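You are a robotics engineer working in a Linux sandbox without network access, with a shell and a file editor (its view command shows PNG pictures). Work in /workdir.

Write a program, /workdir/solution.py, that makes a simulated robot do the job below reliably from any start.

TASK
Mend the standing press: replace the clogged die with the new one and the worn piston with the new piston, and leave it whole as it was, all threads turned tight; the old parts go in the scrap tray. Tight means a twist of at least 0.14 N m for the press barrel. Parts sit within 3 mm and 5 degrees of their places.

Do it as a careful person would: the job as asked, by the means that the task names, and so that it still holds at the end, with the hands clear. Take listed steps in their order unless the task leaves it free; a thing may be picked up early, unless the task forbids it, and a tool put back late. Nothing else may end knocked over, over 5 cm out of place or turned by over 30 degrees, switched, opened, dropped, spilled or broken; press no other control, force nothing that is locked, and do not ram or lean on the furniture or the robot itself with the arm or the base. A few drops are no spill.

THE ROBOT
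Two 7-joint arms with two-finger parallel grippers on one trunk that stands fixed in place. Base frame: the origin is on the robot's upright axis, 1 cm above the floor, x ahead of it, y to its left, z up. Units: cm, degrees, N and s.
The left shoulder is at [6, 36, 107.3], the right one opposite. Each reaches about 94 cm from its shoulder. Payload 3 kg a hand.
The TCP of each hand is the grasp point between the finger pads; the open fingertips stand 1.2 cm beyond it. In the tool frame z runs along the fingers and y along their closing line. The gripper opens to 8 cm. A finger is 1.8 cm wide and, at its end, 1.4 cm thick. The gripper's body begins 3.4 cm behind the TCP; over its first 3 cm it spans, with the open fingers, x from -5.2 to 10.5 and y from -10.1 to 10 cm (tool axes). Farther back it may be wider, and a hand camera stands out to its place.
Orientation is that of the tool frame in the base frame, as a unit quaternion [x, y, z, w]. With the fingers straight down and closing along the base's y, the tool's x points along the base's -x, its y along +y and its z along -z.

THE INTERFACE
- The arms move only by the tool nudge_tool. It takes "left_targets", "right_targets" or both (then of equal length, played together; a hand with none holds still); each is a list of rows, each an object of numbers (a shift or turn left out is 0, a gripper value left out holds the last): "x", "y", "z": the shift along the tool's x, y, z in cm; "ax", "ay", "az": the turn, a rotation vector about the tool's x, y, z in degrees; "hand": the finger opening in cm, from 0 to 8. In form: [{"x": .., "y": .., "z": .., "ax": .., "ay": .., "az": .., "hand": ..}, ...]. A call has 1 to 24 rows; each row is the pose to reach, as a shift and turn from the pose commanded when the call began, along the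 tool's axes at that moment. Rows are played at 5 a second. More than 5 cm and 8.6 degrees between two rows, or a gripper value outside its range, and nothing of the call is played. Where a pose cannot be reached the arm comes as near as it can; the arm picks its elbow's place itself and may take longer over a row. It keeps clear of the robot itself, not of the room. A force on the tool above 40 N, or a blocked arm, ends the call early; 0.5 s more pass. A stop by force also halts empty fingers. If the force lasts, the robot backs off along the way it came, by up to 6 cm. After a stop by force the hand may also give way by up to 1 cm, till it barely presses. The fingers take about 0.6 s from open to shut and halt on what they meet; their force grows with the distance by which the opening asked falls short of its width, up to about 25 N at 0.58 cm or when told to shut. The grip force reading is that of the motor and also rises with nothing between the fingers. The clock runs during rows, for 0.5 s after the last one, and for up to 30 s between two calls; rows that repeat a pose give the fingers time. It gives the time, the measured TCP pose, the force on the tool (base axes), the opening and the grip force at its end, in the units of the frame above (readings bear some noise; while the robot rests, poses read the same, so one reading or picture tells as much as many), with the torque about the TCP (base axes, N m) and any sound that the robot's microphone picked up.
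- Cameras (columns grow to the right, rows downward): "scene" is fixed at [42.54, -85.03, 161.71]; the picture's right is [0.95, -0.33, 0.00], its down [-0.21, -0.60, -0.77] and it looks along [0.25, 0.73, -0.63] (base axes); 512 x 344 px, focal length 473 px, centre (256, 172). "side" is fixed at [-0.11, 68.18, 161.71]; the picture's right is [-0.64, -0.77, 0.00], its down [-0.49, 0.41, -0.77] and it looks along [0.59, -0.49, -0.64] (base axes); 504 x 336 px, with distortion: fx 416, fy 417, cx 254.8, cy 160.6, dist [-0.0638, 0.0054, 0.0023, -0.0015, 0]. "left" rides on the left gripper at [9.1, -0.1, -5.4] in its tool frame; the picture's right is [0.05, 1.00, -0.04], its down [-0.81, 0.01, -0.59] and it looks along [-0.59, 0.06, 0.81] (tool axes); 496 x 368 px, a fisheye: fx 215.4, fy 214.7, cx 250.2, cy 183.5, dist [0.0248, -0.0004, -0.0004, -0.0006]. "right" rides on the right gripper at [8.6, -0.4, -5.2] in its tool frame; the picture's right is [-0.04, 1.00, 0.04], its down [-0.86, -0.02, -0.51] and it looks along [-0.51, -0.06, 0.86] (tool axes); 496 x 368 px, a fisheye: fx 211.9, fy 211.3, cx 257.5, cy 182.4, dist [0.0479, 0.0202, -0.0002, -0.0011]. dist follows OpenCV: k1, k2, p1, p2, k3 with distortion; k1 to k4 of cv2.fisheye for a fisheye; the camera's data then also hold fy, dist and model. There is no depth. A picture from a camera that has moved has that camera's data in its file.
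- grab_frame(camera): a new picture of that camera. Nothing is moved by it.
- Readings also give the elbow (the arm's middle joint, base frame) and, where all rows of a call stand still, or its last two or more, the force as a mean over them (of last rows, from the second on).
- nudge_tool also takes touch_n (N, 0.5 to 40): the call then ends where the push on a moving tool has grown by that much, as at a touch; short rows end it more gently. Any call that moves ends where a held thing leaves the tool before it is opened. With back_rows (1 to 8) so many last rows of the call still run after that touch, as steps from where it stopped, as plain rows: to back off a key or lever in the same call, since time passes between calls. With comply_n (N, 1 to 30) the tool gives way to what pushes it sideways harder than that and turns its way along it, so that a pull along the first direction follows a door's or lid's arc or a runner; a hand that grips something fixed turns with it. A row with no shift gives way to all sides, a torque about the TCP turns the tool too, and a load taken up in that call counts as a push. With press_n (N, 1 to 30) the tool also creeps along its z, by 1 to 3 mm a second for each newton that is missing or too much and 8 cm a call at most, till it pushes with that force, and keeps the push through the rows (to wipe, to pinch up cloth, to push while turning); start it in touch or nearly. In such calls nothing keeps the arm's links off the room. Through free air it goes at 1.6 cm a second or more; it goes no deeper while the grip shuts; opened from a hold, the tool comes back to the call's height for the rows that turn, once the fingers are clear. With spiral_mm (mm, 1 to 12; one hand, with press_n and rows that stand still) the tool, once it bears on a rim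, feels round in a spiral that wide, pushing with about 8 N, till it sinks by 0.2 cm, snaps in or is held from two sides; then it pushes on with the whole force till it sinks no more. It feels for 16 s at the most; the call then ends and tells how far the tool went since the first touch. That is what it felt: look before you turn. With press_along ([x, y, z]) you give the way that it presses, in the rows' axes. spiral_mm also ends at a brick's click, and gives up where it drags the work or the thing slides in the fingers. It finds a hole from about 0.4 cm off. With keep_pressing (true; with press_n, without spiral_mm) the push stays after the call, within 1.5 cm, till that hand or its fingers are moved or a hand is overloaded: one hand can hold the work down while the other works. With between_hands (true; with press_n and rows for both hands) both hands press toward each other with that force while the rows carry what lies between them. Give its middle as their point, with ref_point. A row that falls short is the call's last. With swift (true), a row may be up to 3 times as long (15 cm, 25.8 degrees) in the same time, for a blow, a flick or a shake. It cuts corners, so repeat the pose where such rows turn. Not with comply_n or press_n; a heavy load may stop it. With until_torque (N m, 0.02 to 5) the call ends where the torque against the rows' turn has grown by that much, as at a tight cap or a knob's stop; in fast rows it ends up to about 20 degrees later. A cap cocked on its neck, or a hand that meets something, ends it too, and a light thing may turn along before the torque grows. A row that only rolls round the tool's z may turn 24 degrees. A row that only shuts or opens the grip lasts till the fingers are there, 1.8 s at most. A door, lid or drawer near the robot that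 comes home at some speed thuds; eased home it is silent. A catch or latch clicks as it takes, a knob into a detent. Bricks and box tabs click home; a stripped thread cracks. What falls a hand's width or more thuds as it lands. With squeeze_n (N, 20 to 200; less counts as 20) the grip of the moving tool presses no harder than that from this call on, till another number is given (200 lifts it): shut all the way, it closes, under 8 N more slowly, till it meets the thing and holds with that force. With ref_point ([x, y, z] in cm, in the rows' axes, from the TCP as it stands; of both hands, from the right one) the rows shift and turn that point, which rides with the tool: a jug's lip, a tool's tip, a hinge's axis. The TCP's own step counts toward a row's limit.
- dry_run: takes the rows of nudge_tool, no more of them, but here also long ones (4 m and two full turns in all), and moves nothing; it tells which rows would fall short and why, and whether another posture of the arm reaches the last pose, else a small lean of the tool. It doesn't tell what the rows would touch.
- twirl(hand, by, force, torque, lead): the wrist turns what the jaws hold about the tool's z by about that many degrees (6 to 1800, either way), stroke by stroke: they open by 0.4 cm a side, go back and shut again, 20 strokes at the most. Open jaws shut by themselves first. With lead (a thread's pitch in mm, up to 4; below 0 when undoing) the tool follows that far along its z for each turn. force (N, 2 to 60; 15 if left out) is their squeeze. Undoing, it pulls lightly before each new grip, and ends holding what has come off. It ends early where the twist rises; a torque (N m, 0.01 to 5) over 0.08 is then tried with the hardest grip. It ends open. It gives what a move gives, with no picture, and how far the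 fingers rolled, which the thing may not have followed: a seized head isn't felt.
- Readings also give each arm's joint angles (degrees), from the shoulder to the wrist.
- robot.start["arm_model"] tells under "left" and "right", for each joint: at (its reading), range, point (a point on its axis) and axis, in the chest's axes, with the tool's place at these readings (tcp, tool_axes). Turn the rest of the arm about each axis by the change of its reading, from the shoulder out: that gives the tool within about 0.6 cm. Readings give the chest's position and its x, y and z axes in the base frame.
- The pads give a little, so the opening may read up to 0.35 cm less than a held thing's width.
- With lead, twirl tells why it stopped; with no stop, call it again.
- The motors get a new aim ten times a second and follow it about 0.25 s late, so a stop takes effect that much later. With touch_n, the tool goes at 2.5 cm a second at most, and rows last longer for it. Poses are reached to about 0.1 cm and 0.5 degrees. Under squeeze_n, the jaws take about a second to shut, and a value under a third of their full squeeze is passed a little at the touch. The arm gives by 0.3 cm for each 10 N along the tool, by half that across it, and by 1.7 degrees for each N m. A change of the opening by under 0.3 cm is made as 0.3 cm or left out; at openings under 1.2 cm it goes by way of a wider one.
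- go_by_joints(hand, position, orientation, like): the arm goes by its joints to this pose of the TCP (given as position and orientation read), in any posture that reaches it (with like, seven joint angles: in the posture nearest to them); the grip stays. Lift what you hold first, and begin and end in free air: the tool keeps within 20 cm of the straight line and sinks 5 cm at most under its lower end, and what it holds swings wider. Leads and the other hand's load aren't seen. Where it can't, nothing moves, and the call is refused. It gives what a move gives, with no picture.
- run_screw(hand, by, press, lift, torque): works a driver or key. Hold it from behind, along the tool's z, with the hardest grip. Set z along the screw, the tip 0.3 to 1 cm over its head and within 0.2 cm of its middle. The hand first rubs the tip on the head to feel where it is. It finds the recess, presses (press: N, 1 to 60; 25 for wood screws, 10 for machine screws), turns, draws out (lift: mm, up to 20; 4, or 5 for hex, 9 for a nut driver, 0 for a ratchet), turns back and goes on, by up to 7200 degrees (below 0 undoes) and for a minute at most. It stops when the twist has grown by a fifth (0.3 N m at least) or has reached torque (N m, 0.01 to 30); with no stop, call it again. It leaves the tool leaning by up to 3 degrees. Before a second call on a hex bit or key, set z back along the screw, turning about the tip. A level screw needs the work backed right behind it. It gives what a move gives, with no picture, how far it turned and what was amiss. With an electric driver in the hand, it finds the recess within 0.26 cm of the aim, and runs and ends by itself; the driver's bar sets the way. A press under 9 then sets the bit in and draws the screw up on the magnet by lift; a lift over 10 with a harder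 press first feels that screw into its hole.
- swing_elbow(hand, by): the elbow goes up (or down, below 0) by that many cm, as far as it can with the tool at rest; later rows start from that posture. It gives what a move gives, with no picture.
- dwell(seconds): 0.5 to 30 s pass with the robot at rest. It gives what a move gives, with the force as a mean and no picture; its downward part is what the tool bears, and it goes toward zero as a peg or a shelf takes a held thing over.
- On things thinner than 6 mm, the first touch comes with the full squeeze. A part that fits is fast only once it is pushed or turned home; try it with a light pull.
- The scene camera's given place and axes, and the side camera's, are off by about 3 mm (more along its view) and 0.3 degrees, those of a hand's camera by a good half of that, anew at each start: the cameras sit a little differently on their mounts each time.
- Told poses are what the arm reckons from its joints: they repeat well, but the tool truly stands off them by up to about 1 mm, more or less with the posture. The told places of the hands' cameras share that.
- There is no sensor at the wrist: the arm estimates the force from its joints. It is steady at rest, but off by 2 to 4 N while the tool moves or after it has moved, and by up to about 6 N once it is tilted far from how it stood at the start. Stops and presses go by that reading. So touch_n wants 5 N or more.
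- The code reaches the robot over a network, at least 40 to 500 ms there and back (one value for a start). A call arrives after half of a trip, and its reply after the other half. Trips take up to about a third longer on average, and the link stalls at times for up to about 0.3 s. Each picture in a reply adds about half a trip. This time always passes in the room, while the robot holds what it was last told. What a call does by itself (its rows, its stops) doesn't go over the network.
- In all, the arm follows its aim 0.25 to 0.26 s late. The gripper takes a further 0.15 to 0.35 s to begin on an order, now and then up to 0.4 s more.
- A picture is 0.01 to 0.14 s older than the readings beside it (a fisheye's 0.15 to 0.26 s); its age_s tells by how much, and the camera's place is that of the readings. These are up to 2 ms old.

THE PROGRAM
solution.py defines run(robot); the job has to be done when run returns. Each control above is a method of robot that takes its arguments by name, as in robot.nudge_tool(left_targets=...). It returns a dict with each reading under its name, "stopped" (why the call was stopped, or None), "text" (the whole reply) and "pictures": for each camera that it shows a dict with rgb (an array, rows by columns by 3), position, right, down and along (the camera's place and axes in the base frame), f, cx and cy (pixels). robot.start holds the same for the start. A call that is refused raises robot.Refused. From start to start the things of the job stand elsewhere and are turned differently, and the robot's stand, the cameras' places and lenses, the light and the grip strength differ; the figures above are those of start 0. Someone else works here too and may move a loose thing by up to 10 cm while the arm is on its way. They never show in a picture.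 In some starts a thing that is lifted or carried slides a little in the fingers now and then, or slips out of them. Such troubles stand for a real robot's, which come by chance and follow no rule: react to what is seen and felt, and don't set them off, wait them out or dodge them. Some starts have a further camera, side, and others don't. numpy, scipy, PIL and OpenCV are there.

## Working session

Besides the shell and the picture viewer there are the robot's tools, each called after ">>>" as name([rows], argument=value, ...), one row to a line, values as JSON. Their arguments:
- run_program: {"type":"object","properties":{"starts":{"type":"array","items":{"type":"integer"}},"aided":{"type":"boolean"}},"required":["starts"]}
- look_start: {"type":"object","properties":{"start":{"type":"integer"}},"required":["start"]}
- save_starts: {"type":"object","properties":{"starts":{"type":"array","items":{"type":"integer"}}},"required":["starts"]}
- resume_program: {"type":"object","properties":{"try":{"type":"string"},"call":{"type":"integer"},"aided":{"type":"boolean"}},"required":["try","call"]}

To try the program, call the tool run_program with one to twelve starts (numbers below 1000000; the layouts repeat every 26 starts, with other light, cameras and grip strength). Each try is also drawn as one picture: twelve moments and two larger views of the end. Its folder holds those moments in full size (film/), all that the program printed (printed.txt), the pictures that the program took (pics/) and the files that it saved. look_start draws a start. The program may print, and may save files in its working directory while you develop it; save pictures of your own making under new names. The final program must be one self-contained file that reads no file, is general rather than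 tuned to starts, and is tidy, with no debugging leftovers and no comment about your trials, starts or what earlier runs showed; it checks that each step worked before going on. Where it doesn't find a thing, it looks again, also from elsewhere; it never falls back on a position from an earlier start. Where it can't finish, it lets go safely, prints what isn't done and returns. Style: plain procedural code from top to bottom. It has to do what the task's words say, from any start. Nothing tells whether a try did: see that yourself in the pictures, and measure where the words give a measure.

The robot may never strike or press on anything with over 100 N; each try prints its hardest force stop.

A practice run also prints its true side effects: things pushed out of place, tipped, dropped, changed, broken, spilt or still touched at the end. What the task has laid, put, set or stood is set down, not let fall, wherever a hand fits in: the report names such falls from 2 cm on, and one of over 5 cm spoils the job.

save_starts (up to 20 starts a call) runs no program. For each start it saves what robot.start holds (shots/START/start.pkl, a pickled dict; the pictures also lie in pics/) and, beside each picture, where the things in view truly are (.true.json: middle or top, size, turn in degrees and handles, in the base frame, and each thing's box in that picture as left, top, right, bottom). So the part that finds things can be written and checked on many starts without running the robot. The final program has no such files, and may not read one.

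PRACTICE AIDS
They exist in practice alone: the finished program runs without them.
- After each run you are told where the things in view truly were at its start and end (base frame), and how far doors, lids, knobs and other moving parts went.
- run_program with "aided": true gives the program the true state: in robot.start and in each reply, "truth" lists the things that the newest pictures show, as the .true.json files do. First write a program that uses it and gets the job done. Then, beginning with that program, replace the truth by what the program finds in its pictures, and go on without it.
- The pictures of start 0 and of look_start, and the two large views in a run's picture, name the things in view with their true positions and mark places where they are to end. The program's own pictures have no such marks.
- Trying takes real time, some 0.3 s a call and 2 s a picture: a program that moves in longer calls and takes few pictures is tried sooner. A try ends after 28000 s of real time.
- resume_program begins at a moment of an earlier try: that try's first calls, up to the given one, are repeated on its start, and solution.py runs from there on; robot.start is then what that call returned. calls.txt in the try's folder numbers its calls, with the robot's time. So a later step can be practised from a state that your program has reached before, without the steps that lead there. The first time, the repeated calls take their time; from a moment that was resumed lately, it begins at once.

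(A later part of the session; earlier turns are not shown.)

```bash
cd /workdir && cat src/c_fit.py src/d_find.py
```

```text
# ---------------------------------------------------------------- fitting shapes to edges

OPPONENT = np.array([[0.4, 0.9, 0.45], [0.4, -0.9, 0.45], [0.2, 0.0, -0.9]], np.float32)


def seen_edges(view, items, others, spacing):
    """The items' edge points that a view shows: owner, own place, pixel and normal in the picture."""
    eye = camera(view)[0]
    outlines = [outline(item, eye, spacing) for item in items]
    owner = np.concatenate([np.full(len(points), k) for k, (points, _) in enumerate(outlines)])
    points = np.vstack([to_base(item, points) for item, (points, _) in zip(items, outlines)])
    ahead = np.vstack([to_base(item, points + 0.01 * ways) for item, (points, ways) in zip(items, outlines)])
    pixels = project(view, points)
    normals = unit(project(view, ahead) - pixels)[:, ::-1] * [1, -1]
    keep = sample(view["clear"], pixels) > 0.9
    for item in [*items, *others]:
        keep[keep] = ~screened(item, eye, points[keep])
    return owner[keep], np.vstack([points for points, _ in outlines])[keep], pixels[keep], normals[keep]


def nearest_edges(view, pixels, normals, reach):
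    """How far along each normal the picture's best edge lies, and how distinct it is (0 to 1)."""
    steps = np.arange(-reach - 2, reach + 2.1, 0.5)
    grid = pixels[:, None] + steps[:, None] * normals[:, None]
    along = (normals[:, ::-1] * [1, -1])[:, None]
    colours = sum(sample(view["rgb"], grid + k * along) for k in (-1, 0, 1)) @ OPPONENT / 3
    slope = length(ndimage.gaussian_filter1d(colours, 1.5, axis=1, order=1, mode="nearest"))
    slope *= 2 / (colours[..., 0].mean(1, keepdims=True) + 40)
    peaks = (slope >= np.roll(slope, 1, 1)) & (slope >= np.roll(slope, -1, 1)) & (np.abs(steps) <= reach)
    best = (np.sqrt(slope) * peaks * np.exp(-0.7 * (steps / reach) ** 2)).argmax(1)
    before, top, after = (slope[np.arange(len(best)), best + k] for k in (-1, 0, 1))
    offsets = steps[best] + np.clip(0.25 * (after - before) / (2 * top - before - after + 1e-9), -0.25, 0.25)
    return offsets, ramp(top, 0.02, 0.09) * peaks.any(1)


def crowded(pixels, normals):
    """Which edge points run so close beside another edge that blur merges the two."""
    gaps = pixels[None] - pixels[:, None]
    across = np.abs((gaps * normals[:, None]).sum(2))
    return ((across > 0.6) & (across < 3.5) & (length(gaps) < 5) & (np.abs(normals @ normals.T) > 0.97)).any(1)


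def fit(build, spread, views, others=(), reaches=(5, 3, 2, 2), spacing=0.3, trim_spread=()):
    """Adjust the numbers of build(numbers), a list of items, till their edges lie on the pictures'.

    spread says how far each number may be expected to lie from zero. With trim_spread the place of
    the camera on its bracket is corrected too. Gives the items and the share of edges that match.
    """
    count, hand = len(spread), views[0]["hand"]
    spread, trim = np.r_[spread, trim_spread], cell.trim[hand]
    numbers, share = np.zeros(len(spread)), 0.0

    def adopt(trial):
        if trim_spread:
            cell.trim[hand] = trim + trial[count:]
        return build(trial[:count])

    def misses(trial):
        items, rows = adopt(trial), []
        for view, owner, own, targets, normals, _ in matches:
            points = np.vstack([to_base(item, own[owner == k]) for k, item in enumerate(items)])
            rows.append(((project(view, points) - targets) * normals).sum(1))
        return np.concatenate(rows)

    for reach in reaches:
        matches = []
        for view in views:
            owner, own, pixels, normals = seen_edges(view, adopt(numbers), others, spacing)
            if len(owner) > 3:
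                offsets, weights = nearest_edges(view, pixels, normals, reach)
                weights = np.stack([weights, np.where(crowded(pixels, normals), 0.15, 1.0)], 1)
                matches.append((view, owner, own, pixels + offsets[:, None] * normals, normals, weights))
        if not matches:
            return adopt(numbers), 0.0
        distinct, alone = np.vstack([match[-1] for match in matches]).T
        errors = misses(numbers)
        slopes = np.stack([(misses(numbers + 1e-3 * step) - errors) / 1e-3 for step in np.diag(spread)], 1)
        change = np.zeros(len(spread))
        for _ in range(4):
            weights = distinct * alone / (1 + ((errors + slopes @ change) / (0.25 * reach)) ** 2) ** 2
            change = -np.linalg.solve(slopes.T @ (slopes * weights[:, None]) + np.eye(len(spread)),
                                      slopes.T @ (weights * errors) + numbers / spread)
        numbers += change * spread
        share = np.average(np.sqrt(distinct) * np.exp(-(errors + slopes @ change) ** 2 / 2), weights=alone)
    return adopt(numbers), share


def shifted(items, shift, rotation=(0.0, 0.0, 0.0), growth=0.0):
    """The items moved, turned and scaled as one body about the first one's origin."""
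    pivot, axes = items[0]["point"], turn(rotation)
    return [dict(item, point=pivot + shift + axes @ (item["point"] - pivot) * (1 + growth),
                 axes=axes @ item["axes"], scale=item["scale"] * (1 + growth)) for item in items]


# ---------------------------------------------------------------- finding things

PARTS = {"bar": ("bar", "red"), "barrel": ("barrel", "brass"), "block": ("block", "tan"),
         "stand": ("stand", "wood"),
         "worn piston": ("piston", "pink"), "new piston": ("piston", "white"),
         "clogged die": ("die", "tarnish"), "new die": ("die", "brass")}
SCRAP = ("worn piston", "clogged die")
SEAT_HEIGHT = {"die": 5.75, "barrel": 8.05, "piston": 9.95, "bar": 14.15}
MAP_CORNER, MAP_STEP, MAP_SIZE = np.array([30.0, -70.0]), 0.5, (180, 310)


def map_points(z):
    """The middles of the cells of the map of the work place, at one height."""
    return np.dstack([np.dstack(np.indices(MAP_SIZE)) * MAP_STEP + MAP_CORNER, np.full(MAP_SIZE, z)])


def map_value(grid, points, *layer):
    cells = np.clip(np.round((points[..., :2] - MAP_CORNER) / MAP_STEP), 0, np.subtract(MAP_SIZE, 1)).astype(int)
    return grid[(*layer, cells[..., 0], cells[..., 1])]


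def seen_at(views, images, points, others=(), doubt=0.3):
    """The mean of per-view images at points in the room, over the views that show each point."""
    total, count = np.zeros(points.shape[:-1]), np.full(points.shape[:-1], doubt)
    for view, image in zip(views, images):
        pixels = project(view, points)
        shown = sample(view["clear"], pixels) > 0.5
        for item in others:
            shown[shown] = ~screened(item, camera(view)[0], points[shown], -0.15)
        total += shown * sample(image, pixels)
        count += shown
    return total / count


def seat(name, stand=None):
    """A part as it sits in the whole press."""
    stand, shape = stand or cell.things["stand"], PARTS[name][0]
    return dict(stand, solids=SHAPES[shape], shape=shape, point=to_base(stand, UP * SEAT_HEIGHT[shape]))


def whole_press(stand):
    return [stand, seat("bar", stand), seat("barrel", stand), seat("worn piston", stand)]


def strongest(scores, count, apart):
    """The indices of the highest peaks of an array."""
    peaks = np.argwhere((scores == ndimage.maximum_filter(scores, apart)) & (scores > 0))
    return [tuple(peak) for peak in peaks[np.argsort(-scores[tuple(peaks.T)])[:count]]]


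def find_press(views):
    """The whole press, from its bar and bench as two wooden strips one above the other."""
    woods = [colour_map(view, "wood") for view in views]
    tables, yaws = np.arange(66.0, 83.0, 2.0), np.arange(0, 180, 6)
    layers = [seen_at(views, woods, map_points(z)) for z in np.arange(tables[0] + 4, tables[-1] + 15, 2.0)]
    offsets = (np.dstack([*np.indices((71, 71)), np.full((71, 71), 35)]) - 35) * MAP_STEP
    scores = np.zeros((len(tables), len(yaws)) + MAP_SIZE, np.float32)
    for k, yaw in enumerate(yaws):
        along, across = np.abs(offsets @ heading(yaw)), np.abs(offsets @ heading(yaw + 90))
        kernels = []
        for half in (3.0, 1.5):
            inside = (along < 13) & (across < half)
            around = (along < 16.5) & (across < half + 3) & ~inside
            kernels.append(inside / inside.sum() - 0.8 * around / around.sum())
        for j in range(len(tables)):
            scores[j, k] = np.minimum(cv2.filter2D(layers[j], -1, kernels[0]), cv2.filter2D(layers[j + 5], -1, kernels[1]))
    fits = []
    for j, k, row, column in strongest(scores, 5, (1, 5, 9, 9)):
        guess = whole_press(thing("stand", map_points(tables[j])[row, column], turn(UP * yaws[k])))
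        fits.append(fit(lambda n: shifted(guess, n[:3], UP * n[3], n[4]), [2, 2, 2, 5, 0.04], views,
                        reaches=(9, 7, 5, 4, 3, 2), spacing=0.8))
    items, share = max(fits, key=lambda found: found[1], default=(None, 0))
    return items[0] if share > 0.4 else None


def lowest(item):
    """The height of the item's lowest point."""
    return to_base(item, outline(item, item["point"] + [50, 0, 0], 0.4)[0])[:, 2].min()


def attitudes(shape):
    """The ways in which a loose thing of this shape may lie."""
    if shape in ("bar", "stand", "block"):
        return [turn(UP * yaw) for yaw in (range(0, 360, 15) if shape == "block" else range(0, 180, 6))]
    tips, step = ((0, 35, 90), 60) if shape == "die" else ((0, 90, 180), 20)
    return [turn(UP * yaw) @ turn([0, tip, 0]) for tip in tips for yaw in range(0, 360 if tip % 180 else 1, step)]


def tilt(item):
    return length(swing(UP, item["axes"][:, 2]))


def rest(name, item, match, views):
    """Prefer a pose in which the part stands flat on something, if the pictures bear it out."""
    axis = item["axes"][:, 2] * (-1 if item["shape"] == "die" and tilt(item) > 90 else 1)
    if item["shape"] == "bar":
        level = turn(UP * bearing(item["axes"][:, 0]))
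    else:
        item = dict(item, axes=turn(UP * bearing(axis)) @ turn([0, length(swing(UP, axis)), 0]))
        level = turn([0, 0 if axis[2] > 0 else 180, 0])
    choices = [(item, match - 0.05)]
    if abs(axis[2]) > 0.7:
        flat = dict(item, axes=level)
        floors = [cell.table] + [to_base(other, solid[1] + solid[2] * UP)[2] for other in other_things(name)
                                 for solid in other["solids"] if distance(dict(other, solids=[solid]),
                                                                          at_height(item["point"], lowest(flat))[None]) < 1.5]
        for floor in floors:
            if abs(floor - lowest(flat)) < 1.5:
                guess = dict(flat, point=flat["point"] + UP * (floor - lowest(flat)))
                choices.append(judge(name, guess, views, [0.5, 0.5, 1e-4, 1e-4, 1e-4, 3]))
    return max(choices, key=lambda pair: pair[1])


def overlap(item, places, views, colours, others=()):
    """How well the item's silhouette, put at each of the places, covers its colour and no more."""
    shared, joint = np.zeros(len(places)), np.full(len(places), 0.1)
    for view, colour in zip(views, colours):
        inside = covered(view, item)
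        if inside.sum() < 20:
            continue
        band = int(2 + 0.2 * np.sqrt(inside.sum()))
        around = cv2.dilate(inside.astype(np.uint8), np.ones((2 * band + 1,) * 2)) > inside
        left, top, width, height = cv2.boundingRect((inside | around).astype(np.uint8))
        window = np.s_[top:top + height, left:left + width]
        corners = project(view, places) - project(view, item["point"]) + [left, top]
        low = np.floor(np.clip(corners.min(0), -200, 500))
        size = tuple((np.clip(corners.max(0) - low, 0, 500) + [width + 2, height + 2]).astype(int).tolist())
        known, mine = (cv2.warpAffine(image, np.c_[np.eye(2), -low], size) for image in colour)
        hit, due, spill = (sample(cv2.matchTemplate(image, mask[window].astype(np.float32), cv2.TM_CCORR), corners - low)
                           for image, mask in ((mine, inside), (known, inside), (mine, around)))
        shared += hit / inside.sum()
        joint += (due + spill) / inside.sum()
    return shared / joint


def colour_evidence(name, views, point):
    """For each view, the pixels that can tell of a part near the point, and those with its colour."""
    evidence = []
    for view in views:
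        known = view["clear"].copy()
        eye = camera(view)[0]
        across = turn(swing(UP, unit(point - eye)))[:, :2].T
        disc = point + np.mgrid[-6:6.1:0.25, -6:6.1:0.25].reshape(2, -1).T @ across
        blocked = np.zeros(len(disc), bool)
        for item in other_things(name):
            blocked |= screened(item, eye, disc + 2.0 * unit(eye - disc))
        for pixel in project(view, disc[blocked]).round().astype(int).tolist():
            cv2.circle(known, pixel, int(1 + 45 / length(point - eye)), 0, -1)
        evidence.append((known, known * colour_map(view, PARTS[name][1]).astype(np.float32)))
    return evidence


def other_things(*names):
    """All things but the named ones, where the stand includes what is mounted on it."""
    names = (*names, *cell.mounted) if "stand" in names else names
    return [item for name, item in cell.things.items() if name not in names]


def judge(name, item, views, spread, reaches=(5, 3, 2)):
    """Refine a guess at a part's pose. Gives the part and how well it matches (0 to 1)."""
    (item,), share = fit(lambda n: shifted([item], n[:3], n[3:]), spread, views, other_things(name), reaches)
    cover = overlap(item, item["point"][None], views, colour_evidence(name, views, item["point"]))[0]
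    return item, np.sqrt(max(0.0, share * cover))


def locate(name, views, near, radius):
    """Search views from several places for a loose part, however it lies. Gives it and its match."""
    shape, colour = PARTS[name]
    grounded = shape in ("block", "stand")
    heights = {"block": [0.6], "stand": [4.0]}.get(shape, np.arange(0.7, 9.0))
    cells = np.stack([map_points(cell.table + z) for z in heights])
    inside = (length((cells - near)[..., :2]) < radius) & cell.in_reach
    rivals = [item for item in other_things(name, *cell.lost) if item["shape"] in ("die", "piston", "barrel") and not grounded]
    for rival in rivals:
        inside[inside] = distance(rival, cells[inside]) > 0.8
    scores = np.zeros(inside.shape)
    scores[inside] = seen_at(views, [colour_map(view, colour) for view in views], cells[inside], other_things(name), 0.6)
    blur = 4.0 if grounded else 1.5
    scores = ndimage.gaussian_filter(scores, (0.5, blur, blur)) - 0.8 * ndimage.gaussian_filter(scores, (0, 4 * blur, 4 * blur))
    guesses = []
    for peak in strongest(scores - 0.1, 4, (7, 9, 9)):
        evidence = colour_evidence(name, views, cells[peak])
        span = {"bar": 12.0, "stand": 12.0, "block": 5.0}.get(shape, 2.5)
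        steps = np.mgrid[-span:span + 0.1:0.33, -span:span + 0.1:0.33, -3:3.1:0.33].reshape(3, -1).T
        for axes in attitudes(shape):
            item = thing(shape, cells[peak], axes)
            if grounded or lowest(item) < cell.table:
                item["point"][2] += cell.table - lowest(item)
            gaps = lowest(item) + steps[:, 2] - cell.table
            places = item["point"] + steps[(gaps > -0.2) & (gaps < (0.2 if grounded else 9))]
            covers = overlap(item, places, views, evidence)
            guesses.append((covers.max(), dict(item, point=places[covers.argmax()])))
    guesses.sort(key=lambda guess: -guess[0])
    spread = [1, 1, 1e-4, 1e-4, 1e-4, 10] if grounded else [1, 1, 1, 10, 10, 10]
    reaches = (9, 7, 5, 3, 2) if grounded or shape == "bar" else (5, 3, 2)
    found = [judge(name, item, views, spread, reaches) for cover, item in guesses[:6] if cover > 0.7 * guesses[0][0]]
    if shape == "block":
        found += [judge(name, shifted([item], 0, UP * 180)[0], views, spread) for item, _ in found]
    if not grounded:
        found = [rest(name, item, match, views) for item, match in found
                 if all(distance(rival, item["point"][None]) > 0 for rival in rivals)]
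    return max(found, key=lambda pair: pair[1], default=(None, 0.0))


def distance(item, points):
    """The signed distance of points from the item's solids."""
    own, gaps = to_own(item, points), [np.full(points.shape[:-1], 99.0)]
    for kind, middle, half in item["solids"]:
        if kind != "hole":
            over = np.abs(own - middle) - half
            if kind == "cylinder":
                over = np.stack([length((own - middle)[..., :2]) - half[0], over[..., 2]], -1)
            gaps.append(length(np.maximum(over, 0)) + np.minimum(over.max(-1), 0))
    return np.min(gaps, 0) * item["scale"]


def dark_walls(view):
    return colour_map(view, "table") * ramp(cv2.morphologyEx(view["light"], cv2.MORPH_BLACKHAT, np.ones((35, 35))), 0.05, 0.45)


def find_tray(views):
    """The scrap tray, from its four dark walls round a floor of the table's colour, or None."""
    rim = 2.9
    cells = map_points(cell.table + 0.75 * rim)
    tables = [colour_map(view, "table") for view in views]
    dark = ndimage.maximum_filter(seen_at(views, map(dark_walls, views), cells, other_things("tray")), 2)
    floor = ramp(ndimage.uniform_filter(seen_at(views, tables, cells, other_things("tray"), 0.01), 20), 0.4, 0.65)
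    halves, best = np.arange(10, 19), (0.13, None)
    for yaw in range(0, 90, 3):
        sides = []
        for way in (heading(yaw)[:2], heading(yaw + 90)[:2]):
            offsets = np.dstack(np.indices((25, 25))) - 12
            across, along = np.abs(offsets @ way), np.abs(offsets @ [way[1], -way[0]])
            core, flank = ramp(across, 1.2, 0.2) * (along < 9), ramp(np.abs(across - 4), 1.5, 0.5) * (along < 9)
            lines = cv2.filter2D(dark, -1, core / core.sum() - 0.7 * flank / flank.sum())
            sides.append(np.array([np.minimum(*(cv2.warpAffine(lines, np.c_[np.eye(2), k * way[::-1]], MAP_SIZE[::-1])
                                                for k in (-half, half))) for half in halves]))
        first, second = (side.max(0) for side in sides)
        scores = floor * (np.minimum(first, second) + (first + second) / 2) / 2
        peak = np.unravel_index(scores.argmax(), MAP_SIZE)
        if scores[peak] > best[0]:
            x, y = (halves[side[:, peak[0], peak[1]].argmax()] * MAP_STEP for side in sides)
            solids = [box(x, y, (0, 0.5))] + [box((k * x - 0.5, k * x + 0.5), y, (0, rim)) for k in (-1, 1)] \
                + [box(x, (k * y - 0.5, k * y + 0.5), (0, rim)) for k in (-1, 1)]
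            best = scores[peak], dict(solids=solids, shape="tray", point=at_height(cells[peak], cell.table),
                                      axes=turn(UP * yaw), scale=1.0)
    return best[1]


def map_clutter(views):
    """Chart the bare table, and how high the things that the job doesn't name may stand on it."""
    tables, plain = [], []
    for view in views:
        tables.append(ndimage.minimum_filter(colour_map(view, "table"), 3))
        detail = np.abs(cv2.GaussianBlur(view["light"], (0, 0), 0.7) - cv2.GaussianBlur(view["light"], (0, 0), 2.5))
        plain.append(tables[-1] * ramp(ndimage.maximum_filter(detail, 3), 0.07, 0.035))
    cells = map_points(cell.table)
    known = np.zeros(MAP_SIZE, bool)
    for item in cell.things.values():
        for z in (0.5, 2.0, 4.0, 6.5):
            known |= distance(item, cells + z * UP) < 1.2
    marked = (seen_at(views, plain, cells, other_things()) < 0.55) & ~known
    cell.bare = ~ndimage.binary_opening(ndimage.binary_closing(marked, iterations=2) | marked, np.ones((4, 4)))
    patches, _ = ndimage.label(ndimage.binary_opening(cell.bare, iterations=2))
    main = np.argwhere(patches == map_value(patches, cell.things["stand"]["point"]))[:, ::-1]
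    hull = cv2.convexHull(main.astype(np.int32))
    top = cv2.fillConvexPoly(np.zeros(MAP_SIZE, np.uint8), hull, 1) > 0
    cell.bare &= top
    cell.top = np.maximum.accumulate(top, 0)
    # Behind the table's front edge, a place counts as filled up to where some view shows the table through it.
    columns = np.flatnonzero(top.any(0))
    rows = top.argmax(0)[columns]
    slope = np.median(rows[30:] - rows[:-30]) / 30
    front = slope * np.arange(MAP_SIZE[1]) + np.median(rows - slope * columns)
    hidden = (np.arange(MAP_SIZE[0])[:, None] > front + 4) & ~cell.bare
    heights = 2.2 * hidden
    for z in range(2, 28):
        hidden[hidden] = seen_at(views, tables, cells[hidden] + z * UP) < 0.05
        heights[hidden] = z + 1
    cell.clutter = np.array([cv2.dilate(heights, cv2.getStructuringElement(cv2.MORPH_ELLIPSE, (4 * radius + 1,) * 2))
                             for radius in range(7)])
    reach = np.min([length((cells - shoulder)[..., :2]) for shoulder in SHOULDER.values()], 0)
    cell.in_reach = cell.top & (reach < 93) & (ndimage.minimum_filter(heights, 5) < 14)
```

```bash
cd /workdir && cat src/e_plan.py src/f_watch.py
```

```text
# ---------------------------------------------------------------- choosing poses and ways

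def hand_balls(width):
    """Balls (x, y, z, radius) in tool axes that cover the fingers, the body and the camera."""
    fingers = [(x, side * (width / 2 + y), z, radius) for side in (-1, 1) for x, y, z, radius in
               ((-0.35, 0.7, 0.5, 0.72), (0.35, 0.7, 0.5, 0.72), (0, 1.15, -0.7, 1.15), (0, 1.9, -2.4, 1.5))]
    body = [(0, y, -5.6, 2.3) for y in range(-8, 9, 2)] + [(0, y, -8.5, 3.1) for y in (-7, -3.5, 0, 3.5, 7)]
    extras = [(-3, -0.8, -6, 2.3), (-3, 0.8, -6, 2.3), (9.2, 0, -5.6, 2.3), (10.3, 0, -7.3, 2.4), (6, 0, -9.5, 2),
              (0, 0, -13.7, 4.5), (0, 0, -19.7, 5), (0, 0, -24.2, 5)]
    return np.array(fingers), np.array(body + extras)


def arm_posture(hand, points, axes):
    """For tool poses: how far the wrist is from the shoulder, its roll, and balls over the forearm."""
    along, shoulder = axes[:, :, 2], SHOULDER[hand]
    flange, elbow = points - 20.7 * along, shoulder + 30 * UP
    for _ in range(3):
        outward = unit(np.cross(along, np.cross(flange - elbow, along)))
        wrist = flange - 8.8 * outward
        stretch, way = length(wrist - shoulder), unit(wrist - shoulder)
        bend = np.arccos(np.clip((39.28 ** 2 + stretch ** 2 - 32.66 ** 2) / (78.56 * stretch), -1, 1))[:, None] + 0.212
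        forearm = way * np.cos(bend) - unit(UP - way[:, 2:] * way) * np.sin(bend)
        elbow = wrist - 38.4 * forearm
    inner = np.cross(along, outward) * SIDE[hand]
    roll = np.degrees(np.arctan2((axes[:, :, 0] * inner).sum(1), -(axes[:, :, 0] * outward).sum(1)))
    back, aside, radii = np.array([(0, 0, 5), (0, 4, 5), (0, 8.2, 5), (22.5, 0, 6), (18, 5, 5),
                                   (5, 9.5, 3), (8, 9, 3), (11, 8.5, 3), (14, 8, 3)]).T
    middles = wrist[:, None] - back[:, None] * forearm[:, None] + aside[:, None] * inner[:, None]
    return stretch, wrap(roll, -225.0), middles, radii


def pose_costs(hand, points, axes, width, obstacles, load=None):
    """How unwelcome each tool pose is; infinite where it is out of reach or touches something."""
    stretch, roll, arm, arm_radii = arm_posture(hand, points, axes)
    costs = np.where((stretch < 71.2) & (roll > -200) & (roll < 110), ramp(stretch, 68.5, 71.2), np.inf)
    able = np.isfinite(costs)
    fingers, body = hand_balls(width)
    balls = np.vstack([fingers, body] + ([] if load is None else [load]))
    middles = np.concatenate([points[able, None] + balls[:, :3] @ axes[able].transpose(0, 2, 1), arm[able]], 1)
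    radii = np.r_[balls[:, 3], arm_radii]
    least = np.repeat([0.05, 0.4, 1.0], [len(fingers), len(balls) - len(fingers), len(arm_radii)])
    gaps = middles[..., 2] - radii - cell.table
    clutter = sum(np.clip(map_value(cell.clutter, middles, np.round(share * radii).astype(int)) - gaps, 0, 4).max(1, initial=0)
                  for share in (0.0, 0.5, 1.0))
    for item in obstacles:
        near = length(middles - item["point"]) - radii < (23 if item["shape"] in ("stand", "bar", "tray") else 11)
        gaps[near] = np.minimum(gaps[near], distance(item, middles[near]) - np.broadcast_to(radii, near.shape)[near])
    tight = ramp(gaps, 2 * least + 0.9, least) ** 2
    costs[able] += np.where((gaps > least).all(1), 0.6 * clutter + 0.5 * tight[:, :len(fingers)].sum(1)
                            + 3 * tight[:, len(fingers):].max(1), np.inf)
    return costs


def grasp_for(shape, pitch, low=False):
    """A part gripped with its axis pitched against the fingers: its place and axes in the tool, and its width."""
    size = cell.scale
    pinch, depth, width = {"die": (UP * (0.55 - 0.3 * size), 0.85, 3.0),
                           "piston": (UP * -1.5, 0.45, 2.38) if low else (UP * 2.8 * size, 0.45, 3.0),
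                           "barrel": (UP * -2.3, 0.45, 4.44) if low else (UP * (3.4 * size - 0.45), 0.75, 3.06),
                           "bar": (np.array([8.0 - ROD_X * size, 0.0, 0.0]), 0.75, 3.0)}[shape]
    axes = turn([0, pitch, 0]) @ facing(0)
    return UP * depth - axes @ pinch, axes, width * size


def holds(hand, name, places, grasp, spare=1.5):
    """The cheapest way to come down on each of the places (cost, item) with this grasp, best first."""
    if not places:
        return []
    spins = turn(np.arange(0.0, 360.0, 180 if name == "bar" else 10 if len(places) == 1 else 20)[:, None] * UP)
    axes = (np.array([item["axes"] for _, item in places])[:, None] @ spins @ grasp[1].T).reshape(-1, 3, 3)
    points = np.repeat([item["point"] for _, item in places], len(spins), 0) - axes @ grasp[0]
    lean = np.degrees(np.arccos(np.clip(-axes[:, 2, 2], -1, 1)))
    costs = np.repeat([cost for cost, _ in places], len(spins)) + np.where(lean < 62, lean / 25, np.inf)
    costs += 6 * np.abs(axes[:, 2, 1]) + np.abs(arm_posture(hand, points, axes)[1] + 20) / 400
    tries = sum((length(points - point) < 1.5) & ((axes * tried).sum((1, 2)) > 2.7) for point, tried in cell.tried)
    costs += np.where(tries < 2, 4 * tries, np.inf)
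    width = grasp[2] + spare
    for rise in (0.0, 2.0, 4.5, 8.0):
        able = np.isfinite(costs)
        costs[able] += (0.3 if rise else 1) * pose_costs(hand, points[able] + rise * UP, axes[able], width, other_things(name))
    corners = [[x, y * grasp[2] / 2, FINGERTIP] for x in (-0.9, 0.9) for y in (-1, 1)]
    able = np.isfinite(costs)
    tips = points[able, None] + corners @ axes[able].transpose(0, 2, 1)
    gaps = np.min([tips[..., 2] - cell.table] + [distance(item, tips) for item in other_things(name)], 0)
    costs[able] += np.where((gaps > 0.06).all(1), 0, np.inf)
    best = costs.reshape(len(places), -1).argmin(1) + np.arange(len(places)) * len(spins)
    return [dict(cost=costs[k], hand=hand, point=points[k], axes=axes[k], width=width, grasp=grasp,
                 item=places[k // len(spins)][1]) for k in best[np.argsort(costs[best])] if np.isfinite(costs[k])]


def picks(name, hands, grasps):
    """The ways to take hold of a part where it lies, best first."""
    item, found = cell.things[name], []
    for hand in hands:
        for grasp in grasps:
            ways = [hold for spare in (2.2, 1.1)
                    for hold in holds(hand, name, [(0.3 * (hand == "right") + 2.2 - spare, item)], grasp, spare)]
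            found += sorted(ways, key=lambda hold: hold["cost"])[:1]
    return sorted(found, key=lambda hold: hold["cost"])


def best_transfer(name, places):
    """The cheapest hold of a part with which the same hand can set it on one of the places, or None."""
    if not places:
        return None
    shape, tilts = PARTS[name][0], np.array([tilt(cell.things[name]), tilt(places[0][1])])
    ends = (False, True) if tilts.min() > 45 else (False,)
    grasps = [grasp_for(shape, pitch, low) for pitch in range(-180, 180, 10) for low in ends
              if np.abs(abs(pitch) - tilts).max() < 55]
    best, least = None, np.inf
    for pick in picks(name, SIDE, grasps):
        hopeful = [place for place in places if pick["cost"] + place[0] < least]
        for put in holds(pick["hand"], name, hopeful, pick["grasp"])[:1]:
            if pick["cost"] + put["cost"] < least:
                best, least = dict(pick, put=put), pick["cost"] + put["cost"]
    return best


def resting(item, axes, points, floor):
    """Copies of the item with these axes that rest on a floor over each of the points."""
    item = dict(item, axes=axes)
    z = floor + item["point"][2] - lowest(item)
    return [dict(item, point=at_height(point, z)) for point in points]


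def table_places(name, lying=False):
    """Bare spots of the table, as (cost, item), from which the part can be taken up again."""
    item, cells = cell.things[name], map_points(cell.table)
    edge = ndimage.distance_transform_edt(cell.top) * MAP_STEP
    room = ndimage.distance_transform_edt(cell.bare | (edge < 1.5) & cell.top.any(0)) * MAP_STEP
    for other in other_things(name):
        gap = distance(other, cells + UP * (3.5 if other["shape"] == "stand" else 1.0))
        room = np.minimum(room, gap - (0 if other["shape"] in ("tray", "block", "bar") else 1.2))
    cells = cells[::4, ::4][((length(cells - cell.things["stand"]["point"]) < 45) & (edge > 3.5))[::4, ::4]]
    base = 2.5 * ramp(map_value(edge, cells), 10 if name == "bar" else 16, 3) + length(cells - cell.things["stand"]["point"]) / 25
    if name == "barrel" and "new die" not in cell.mounted:
        base += 3 * ramp(length(cells - cell.things["new die"]["point"]), 14, 7)
    if name == "bar":
        ways, half = [turn(UP * yaw) @ cell.things["stand"]["axes"] for yaw in range(0, 180, 10)], 12.5
    elif lying:
        tip = 35 if item["shape"] == "die" else 88
        ways, half = [turn(UP * yaw) @ turn([0, tip, 0]) for yaw in range(90, 271, 30)], 3.0
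    else:
        ways, half = [np.eye(3)], 0.0
    places = []
    for axes in ways:
        spine = cells + np.linspace(-half, half, 15)[:, None, None] * axes[:, 2 if lying else 0] * cell.scale
        least = map_value(room, spine).min(0)
        costs = base + 3 * ramp(least, 5.5, 2.1) ** 2 + 12 * (map_value(edge, spine) < 1.5).mean(0)
        free = least > (2.8 if name == "barrel" else 2.1)
        places += zip(costs[free], resting(item, axes, cells[free], cell.table))
    places = sorted(places, key=lambda place: place[0])[:4000 if name == "bar" else 250 * len(ways)]
    users = [nearer_hand(cell.things["tray"]["point"])] if name in SCRAP else fitters()
    usable = [(0.6 * hold["cost"] + 4 * k, hold["item"]) for k, user in enumerate(users)
              for hold in holds(user, name, places, grasp_for(item["shape"], 40 * lying))]
    return sorted(usable, key=lambda place: place[0])[:150]


def fitters():
    """The hands that reach the press with their fingers straight down."""
    point = to_base(cell.things["stand"], [UP * NECK_TOP, UP * (ROD_TOP + 6)])
    return [hand for hand in SIDE if arm_posture(hand, point, np.array([facing(0)] * 2))[0].max() < 70.8]


def nearer_hand(point):
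    return min(SHOULDER, key=lambda hand: length(point - SHOULDER[hand]))


def tray_places(name, lying=False):
    """Free spots on the scrap tray's floor, as (cost, item). The piston leaves a way in for the die."""
    tray, item, places = cell.things["tray"], cell.things[name], []
    spots = np.mgrid[-1:1.1:0.5, -1:1.1:0.5, 0:1].reshape(3, -1).T
    points = to_base(tray, spots * (tray["solids"][0][2] - (4.8 if lying else 3.2)))
    outward = bearing(tray["point"] - SHOULDER[nearer_hand(tray["point"])])
    if lying:
        ways, points = [turn(UP * yaw) @ turn([0, 88, 0]) for yaw in range(0, 360, 45)], points[[0, 4, 20, 24]]
    else:
        ways = [turn(heading(outward - 90) * tip) for tip in ((0, 12, 24) if name == "clogged die" else (0,))]
    for axes in ways:
        for place in resting(item, axes, points, cell.table + 0.45):
            rim = to_base(place, outline(place, place["point"] + [50, 0, 0], 0.8)[0])
            gap = min(distance(other, rim).min() for other in other_things(name, "tray"))
            if gap > 0.6:
                places.append((2 * ramp(gap, 2.5, 0.6), place))
    if name == "worn piston":
        for k, (cost, cell.things[name]) in enumerate(places):
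            later = tray_places("clogged die")
            costs = [hold["cost"] for hand in SIDE for pitch in (-20, 0, 20)
                     for hold in holds(hand, "clogged die", later, grasp_for("die", pitch))]
            places[k] = cost + min(costs, default=15), cell.things[name]
        cell.things[name] = item
    return places


def outlooks(hand, target, count, height):
    """Upright tool poses, at least height over the table, that show a point from different sides."""
    yaws, backs, heights = np.mgrid[0:360:15, -4:17:4, height:30:3].reshape(3, -1).astype(float)
    ways = np.array([heading(yaw) for yaw in yaws])
    points = at_height(target, cell.table) - backs[:, None] * ways + heights[:, None] * UP
    axes = turn(yaws[:, None] * UP) @ facing(0)
    sights = unit(points - 9 * ways + 5 * UP - target)
    costs = (heights - height) / 6 + np.abs(backs) / 6 + 3 * ramp(sights[:, 2], 0.7, 0.4)
    costs += np.abs(arm_posture(hand, points, axes)[1] - cell.reading[hand + "_joint angles"][6]) / 300
    for item in other_things(carried(hand)):
        if distance(item, target[None]) > 1.5:
            costs += 4 * screened(item, target, target + 15 * sights, -1.0)
    for rise in (-1.5, 3.0):
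        costs += pose_costs(hand, points + rise * UP, axes, opening(hand), other_things(carried(hand)), load_balls(hand))
    poses = []
    while len(poses) < count and np.isfinite(costs).any():
        k = costs.argmin()
        poses.append((points[k], axes[k]))
        costs += 5 * ramp(length(sights - sights[k]), 0.6, 0.0)
    return poses


def carried(hand):
    return cell.held["name"] if cell.held and cell.held["hand"] == hand else None


def in_hand(grasp, pose):
    """The held part as it lies in the room with the tool at this pose."""
    return dict(cell.things[cell.held["name"]], point=pose[0] + pose[1] @ grasp[0], axes=pose[1] @ grasp[1])


def load_balls(hand):
    if not carried(hand):
        return None
    item = in_hand(cell.held["grasp"], (np.zeros(3), np.eye(3)))
    points = to_base(item, outline(item, np.array([50.0, 0, 0]), 1.5)[0])
    return np.c_[points, np.full(len(points), 0.5)]


def cruise_height(hand, start, end, width):
    """The least height to which the ends of a straight way must be raised for the hand and its load to pass."""
    top = cell.table + ROD_TOP * cell.scale + 11
    for z in np.arange(min(start[0][2], end[0][2]), top, 1.5):
        first, last = ((at_height(point, max(z, point[2])), axes) for point, axes in (start, end))
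        points, axes = map(np.array, zip(first, *line(hand, first, last, 1.5)))
        costs = pose_costs(hand, points, axes, width, other_things(carried(hand)), load_balls(hand))
        if np.isfinite(costs).all() and costs.max() < max(costs[0], costs[-1]) + 0.3:
            return z
    return top


# ---------------------------------------------------------------- getting about and keeping watch

def fly(hand, point, axes):
    """Go up, across and down to a pose, clear of all that is known."""
    start, start_axes = cell.aim[hand]
    z = cruise_height(hand, (start, start_axes), (point, axes), opening(hand))
    legs = (at_height(start, max(z, start[2])), start_axes), (at_height(point, max(z, point[2])), axes), (point, axes)
    for leg in legs:
        if length(leg[0] - cell.aim[hand][0]) > 0.2 or not np.allclose(leg[1], cell.aim[hand][1], atol=0.02):
            stop = move(hand, *leg)
            if stop and (cell.reading["stopped"] or leg is legs[-1]):
                raise Mishap(f"the {hand} hand stopped on its way ({stop})")


def park(hand):
    point = np.array([44.0, 44.0 * SIDE[hand], 106.0])
    if length(tool(hand)[0] - point) > 2:
        fly(hand, point, facing(0))


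def travel(hand, point, axes):
    """Take a hand to a pose, with the other one out of its way."""
    park("right" if hand == "left" else "left")
    fly(hand, point, axes)


def rise(hand, by):
    return move(hand, cell.aim[hand][0] + UP * by, step=0.7)


def lower(hand, point, axes, beyond=0.5):
    """Come down on a pose till something is touched. Gives how far above the pose that was."""
    if tool(hand)[0][2] < point[2] + 0.8 or not move(hand, point + 0.45 * UP, axes, step=0.22, touch_n=7):
        move(hand, point - beyond * UP, axes, step=0.08, touch_n=6)
    return tool(hand)[0][2] - point[2]


def feel(hand, point):
    """Touch a top with the shut fingers. Gives how far above the point it lies."""
    pose = point + UP * FINGERTIP, facing(bearing(cell.things["stand"]["axes"][:, 0]) - 45)
    travel(hand, pose[0] + 2.5 * UP, pose[1])
    grip(hand, 0)
    height = lower(hand, *pose, beyond=1.5)
    if height > 0.35:
        rise(hand, 0.5)
        height += lower(hand, pose[0] + height * UP, pose[1])
    rise(hand, 2.5)
    return height


def look_from(hand, point, roll):
    """A view with the fingers down at a point, or as near to it as the arm reaches."""
    outward = at_height(point - SHOULDER[hand], 0)
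    travel(hand, point - unit(outward) * max(0, length(outward) - 75), facing(bearing(outward) + SIDE[hand] * roll))
    return look(hand)


def press_parts():
    return [cell.things[name] for name in ("stand", *cell.mounted)]


def place_press(stand):
    cell.things["stand"], cell.table, cell.scale = stand, stand["point"][2], stand["scale"]
    cell.things.update({name: seat(name) for name in cell.mounted})


def refit_press(views):
    """Follow small shifts and turns of the press. Tells whether the views show it about where it was."""
    fits = []
    for yaw in sorted(range(-21, 22, 3), key=abs):
        parts = shifted(press_parts(), 0, UP * yaw)
        fits.append(fit(lambda n: shifted(parts, [n[0], n[1], 0], UP * n[2]), [0.4, 0.4, 2], views,
                        other_things("stand"), (8, 5, 3, 2, 2), 0.4))
        if fits[-1][1] > 0.65:
            break
    items, share = max(fits, key=lambda found: found[1])
    if share > 0.55:
        place_press(items[0])
    return share > 0.55


def refit(name, views):
    """Follow small shifts of a loose thing. Tells whether the views show it about where it was."""
    item = cell.things[name]
    if name == "tray":
        walls = to_base(item, [middle + t * half * (half == half.max()) + half * UP / 2
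                               for _, middle, half in item["solids"][1:] for t in np.linspace(-0.7, 0.7, 9)])
        shown, dark = (seen_at(views, images, walls, other_things(name), 0.01).sum() for images in (
            [view["clear"] for view in views], [ndimage.maximum_filter(dark_walls(view), 15) for view in views]))
        return dark > 0.35 * shown - 1
    item, match = judge(name, item, views, [0.5, 0.5, 1e-4, 1e-4, 1e-4, 4], (8, 5, 3, 2))
    if match > 0.42:
        cell.things[name] = item
    return match > 0.42


def shows(view, name):
    """Whether a view ought to show most of a thing, from near by."""
    item = cell.things[name]
    points = to_base(item, outline(item, view["eye"], 1.0)[0])
    return length(item["point"] - view["tool"][0]) < 20 and \
        seen_at([view], [view["clear"]], points, other_things(name), 0.01).mean() > 0.7


def review(view, *targets):
    """Check in a view that the targets and the things round them are still in their places."""
    targets = ["stand" if name in cell.mounted else name for name in targets]
    for name in list(cell.things):
        if name not in (*cell.mounted, carried(view["hand"])) and (name in targets or shows(view, name)):
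            before = dict(cell.things)
            if not (refit_press([view]) if name == "stand" else refit(name, [view])):
                cell.lost.append(name)
            if name not in targets:
                cell.things = before
    if cell.lost:
        raise Mishap("not seen in place: " + ", ".join(cell.lost))


def views_round(target, count, height):
    """Views of a point from several sides."""
    hand = cell.held["hand"] if cell.held else nearer_hand(target + [0, 8, 0])
    if not cell.held and opening(hand) < 7:
        grip(hand, 8)
    views = []
    for pose in outlooks(hand, target, count, height):
        travel(hand, *pose)
        views.append(look(hand))
    return views


def record(name, item):
    """Take a thing's new place for true."""
    if name in cell.mounted and length(item["point"] - seat(name)["point"]) > 1:
        cell.mounted.remove(name)
    cell.things[name] = item
    place_press(cell.things["stand"])


def study(name, guess):
    """Find a thing's pose from close by a guess at it. Tells whether it is there."""
    before = dict(cell.things), list(cell.mounted)
    record(name, guess)
    views = views_round(guess["point"], 3, 24 if name == "stand" else 13)
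    item, match = locate(name, views, guess["point"], 14 if name in ("bar", "stand") else 6)
    cell.things, cell.mounted = before
    if match > 0.52:
        record(name, item)
    return match > 0.52


def seek(name):
    """Look for a thing round its last place, then over the rest of the table."""
    stand = cell.things["stand"]
    last = cell.things.get(name, stand)["point"]
    for target in [last] + [to_base(stand, [x, -8, 0]) for x in (22, -22, 0, 42, -42)]:
        views = views_round(at_height(target, cell.table), 3, 26 if "stand" in cell.lost else 20)
        if name == "tray":
            tray = find_tray(views)
            if tray:
                return record(name, tray)
        else:
            item, match = locate(name, views, target, 26)
            if match > 0.35 and study(name, item):
                return
    if name != "block":
        raise Stuck(f"the {name} is nowhere to be seen")
    cell.things.pop(name, None)


def first_sight():
    """Find the press roughly, from high above the table. Gives the views."""
    views = [make_view(hand, cell.reading["pictures"][hand]) for hand in SIDE if cell.reading is cell.robot.start]
    for x, y, yaw in ((62, 20, 0), (70, 30, 60), (66, 20, -30)):
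        for hand in sorted(SIDE, key=lambda hand: SIDE[hand] * tool(hand)[0][1]):
            move(hand, np.array([x, 4 + SIDE[hand] * y, 110.0]), facing(-SIDE[hand] * yaw))
            views.append(look(hand))
        stand = find_press(views)
        if stand:
            place_press(stand)
            return views
    raise Stuck("the press is nowhere to be seen")


def measure_press(views):
    """Fit the whole press's place, height and size, and the last view's camera. Gives the match."""
    parts = press_parts()
    items, share = fit(lambda n: shifted(parts, n[:3], UP * n[3], n[4]), [1.5, 1.5, 1.5, 4, 0.04], views[::-1],
                       reaches=(10, 7, 5, 3, 2, 2), spacing=0.6, trim_spread=[0.2, 0.2, 0.001, 0.1, 0.1, 0.1])
    place_press(items[0])
    return share


def survey():
    """Find the press, the tray and the spares, chart the table, and true up both hand cameras."""
    views = first_sight()
    for spot, roll in (([0, 0, 28], 0), *(([0, 0, 22], roll) for roll in (90, 0, -90, -180)),
                       *(([22, -8, 22], roll) for roll in (-90, 0, 90))):
        views.append(look_from("left", to_base(cell.things["stand"], spot), roll))
        share = measure_press(views)
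    if share < 0.55:
        raise Mishap("the press doesn't show clearly")
    stand, over, beside = cell.things["stand"], views[-8:-3], views[-3:]
    height = feel("left", to_base(cell.things["bar"], 0.7 * UP))
    if abs(height) > 1.2:
        raise Mishap("the bar isn't felt where it is seen")
    cell.trim["left"] = cell.trim["left"] - height * np.eye(6)[2]
    place_press(shifted(press_parts(), height * UP)[0])

    across = [look_from("right", to_base(stand, [x, -4, z]), roll)
              for x, z, roll in ((-22, 26, 0), (-22, 26, -90), (-6, 23, -150), (-6, 23, -30), (-6, 23, 90))]
    fit(lambda n: press_parts(), [], across, reaches=(7, 5, 3, 2, 2), spacing=0.6, trim_spread=[0.2] * 6)
    tray = find_tray(across[:2] + over[:2])
    if tray:
        cell.things["tray"] = tray
    map_clutter(over + beside + across)
    for name in ("block", "new piston", "new die", "block"):
        item, match = locate(name, beside + over[-2:], stand["point"], 45)
        if match > 0.4:
            cell.things[name] = item
    map_clutter(over + beside + across)
    for name in ("tray", "new piston", "new die"):
        if name not in cell.things or name != "tray" and not study(name, cell.things[name]):
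            seek(name)
```

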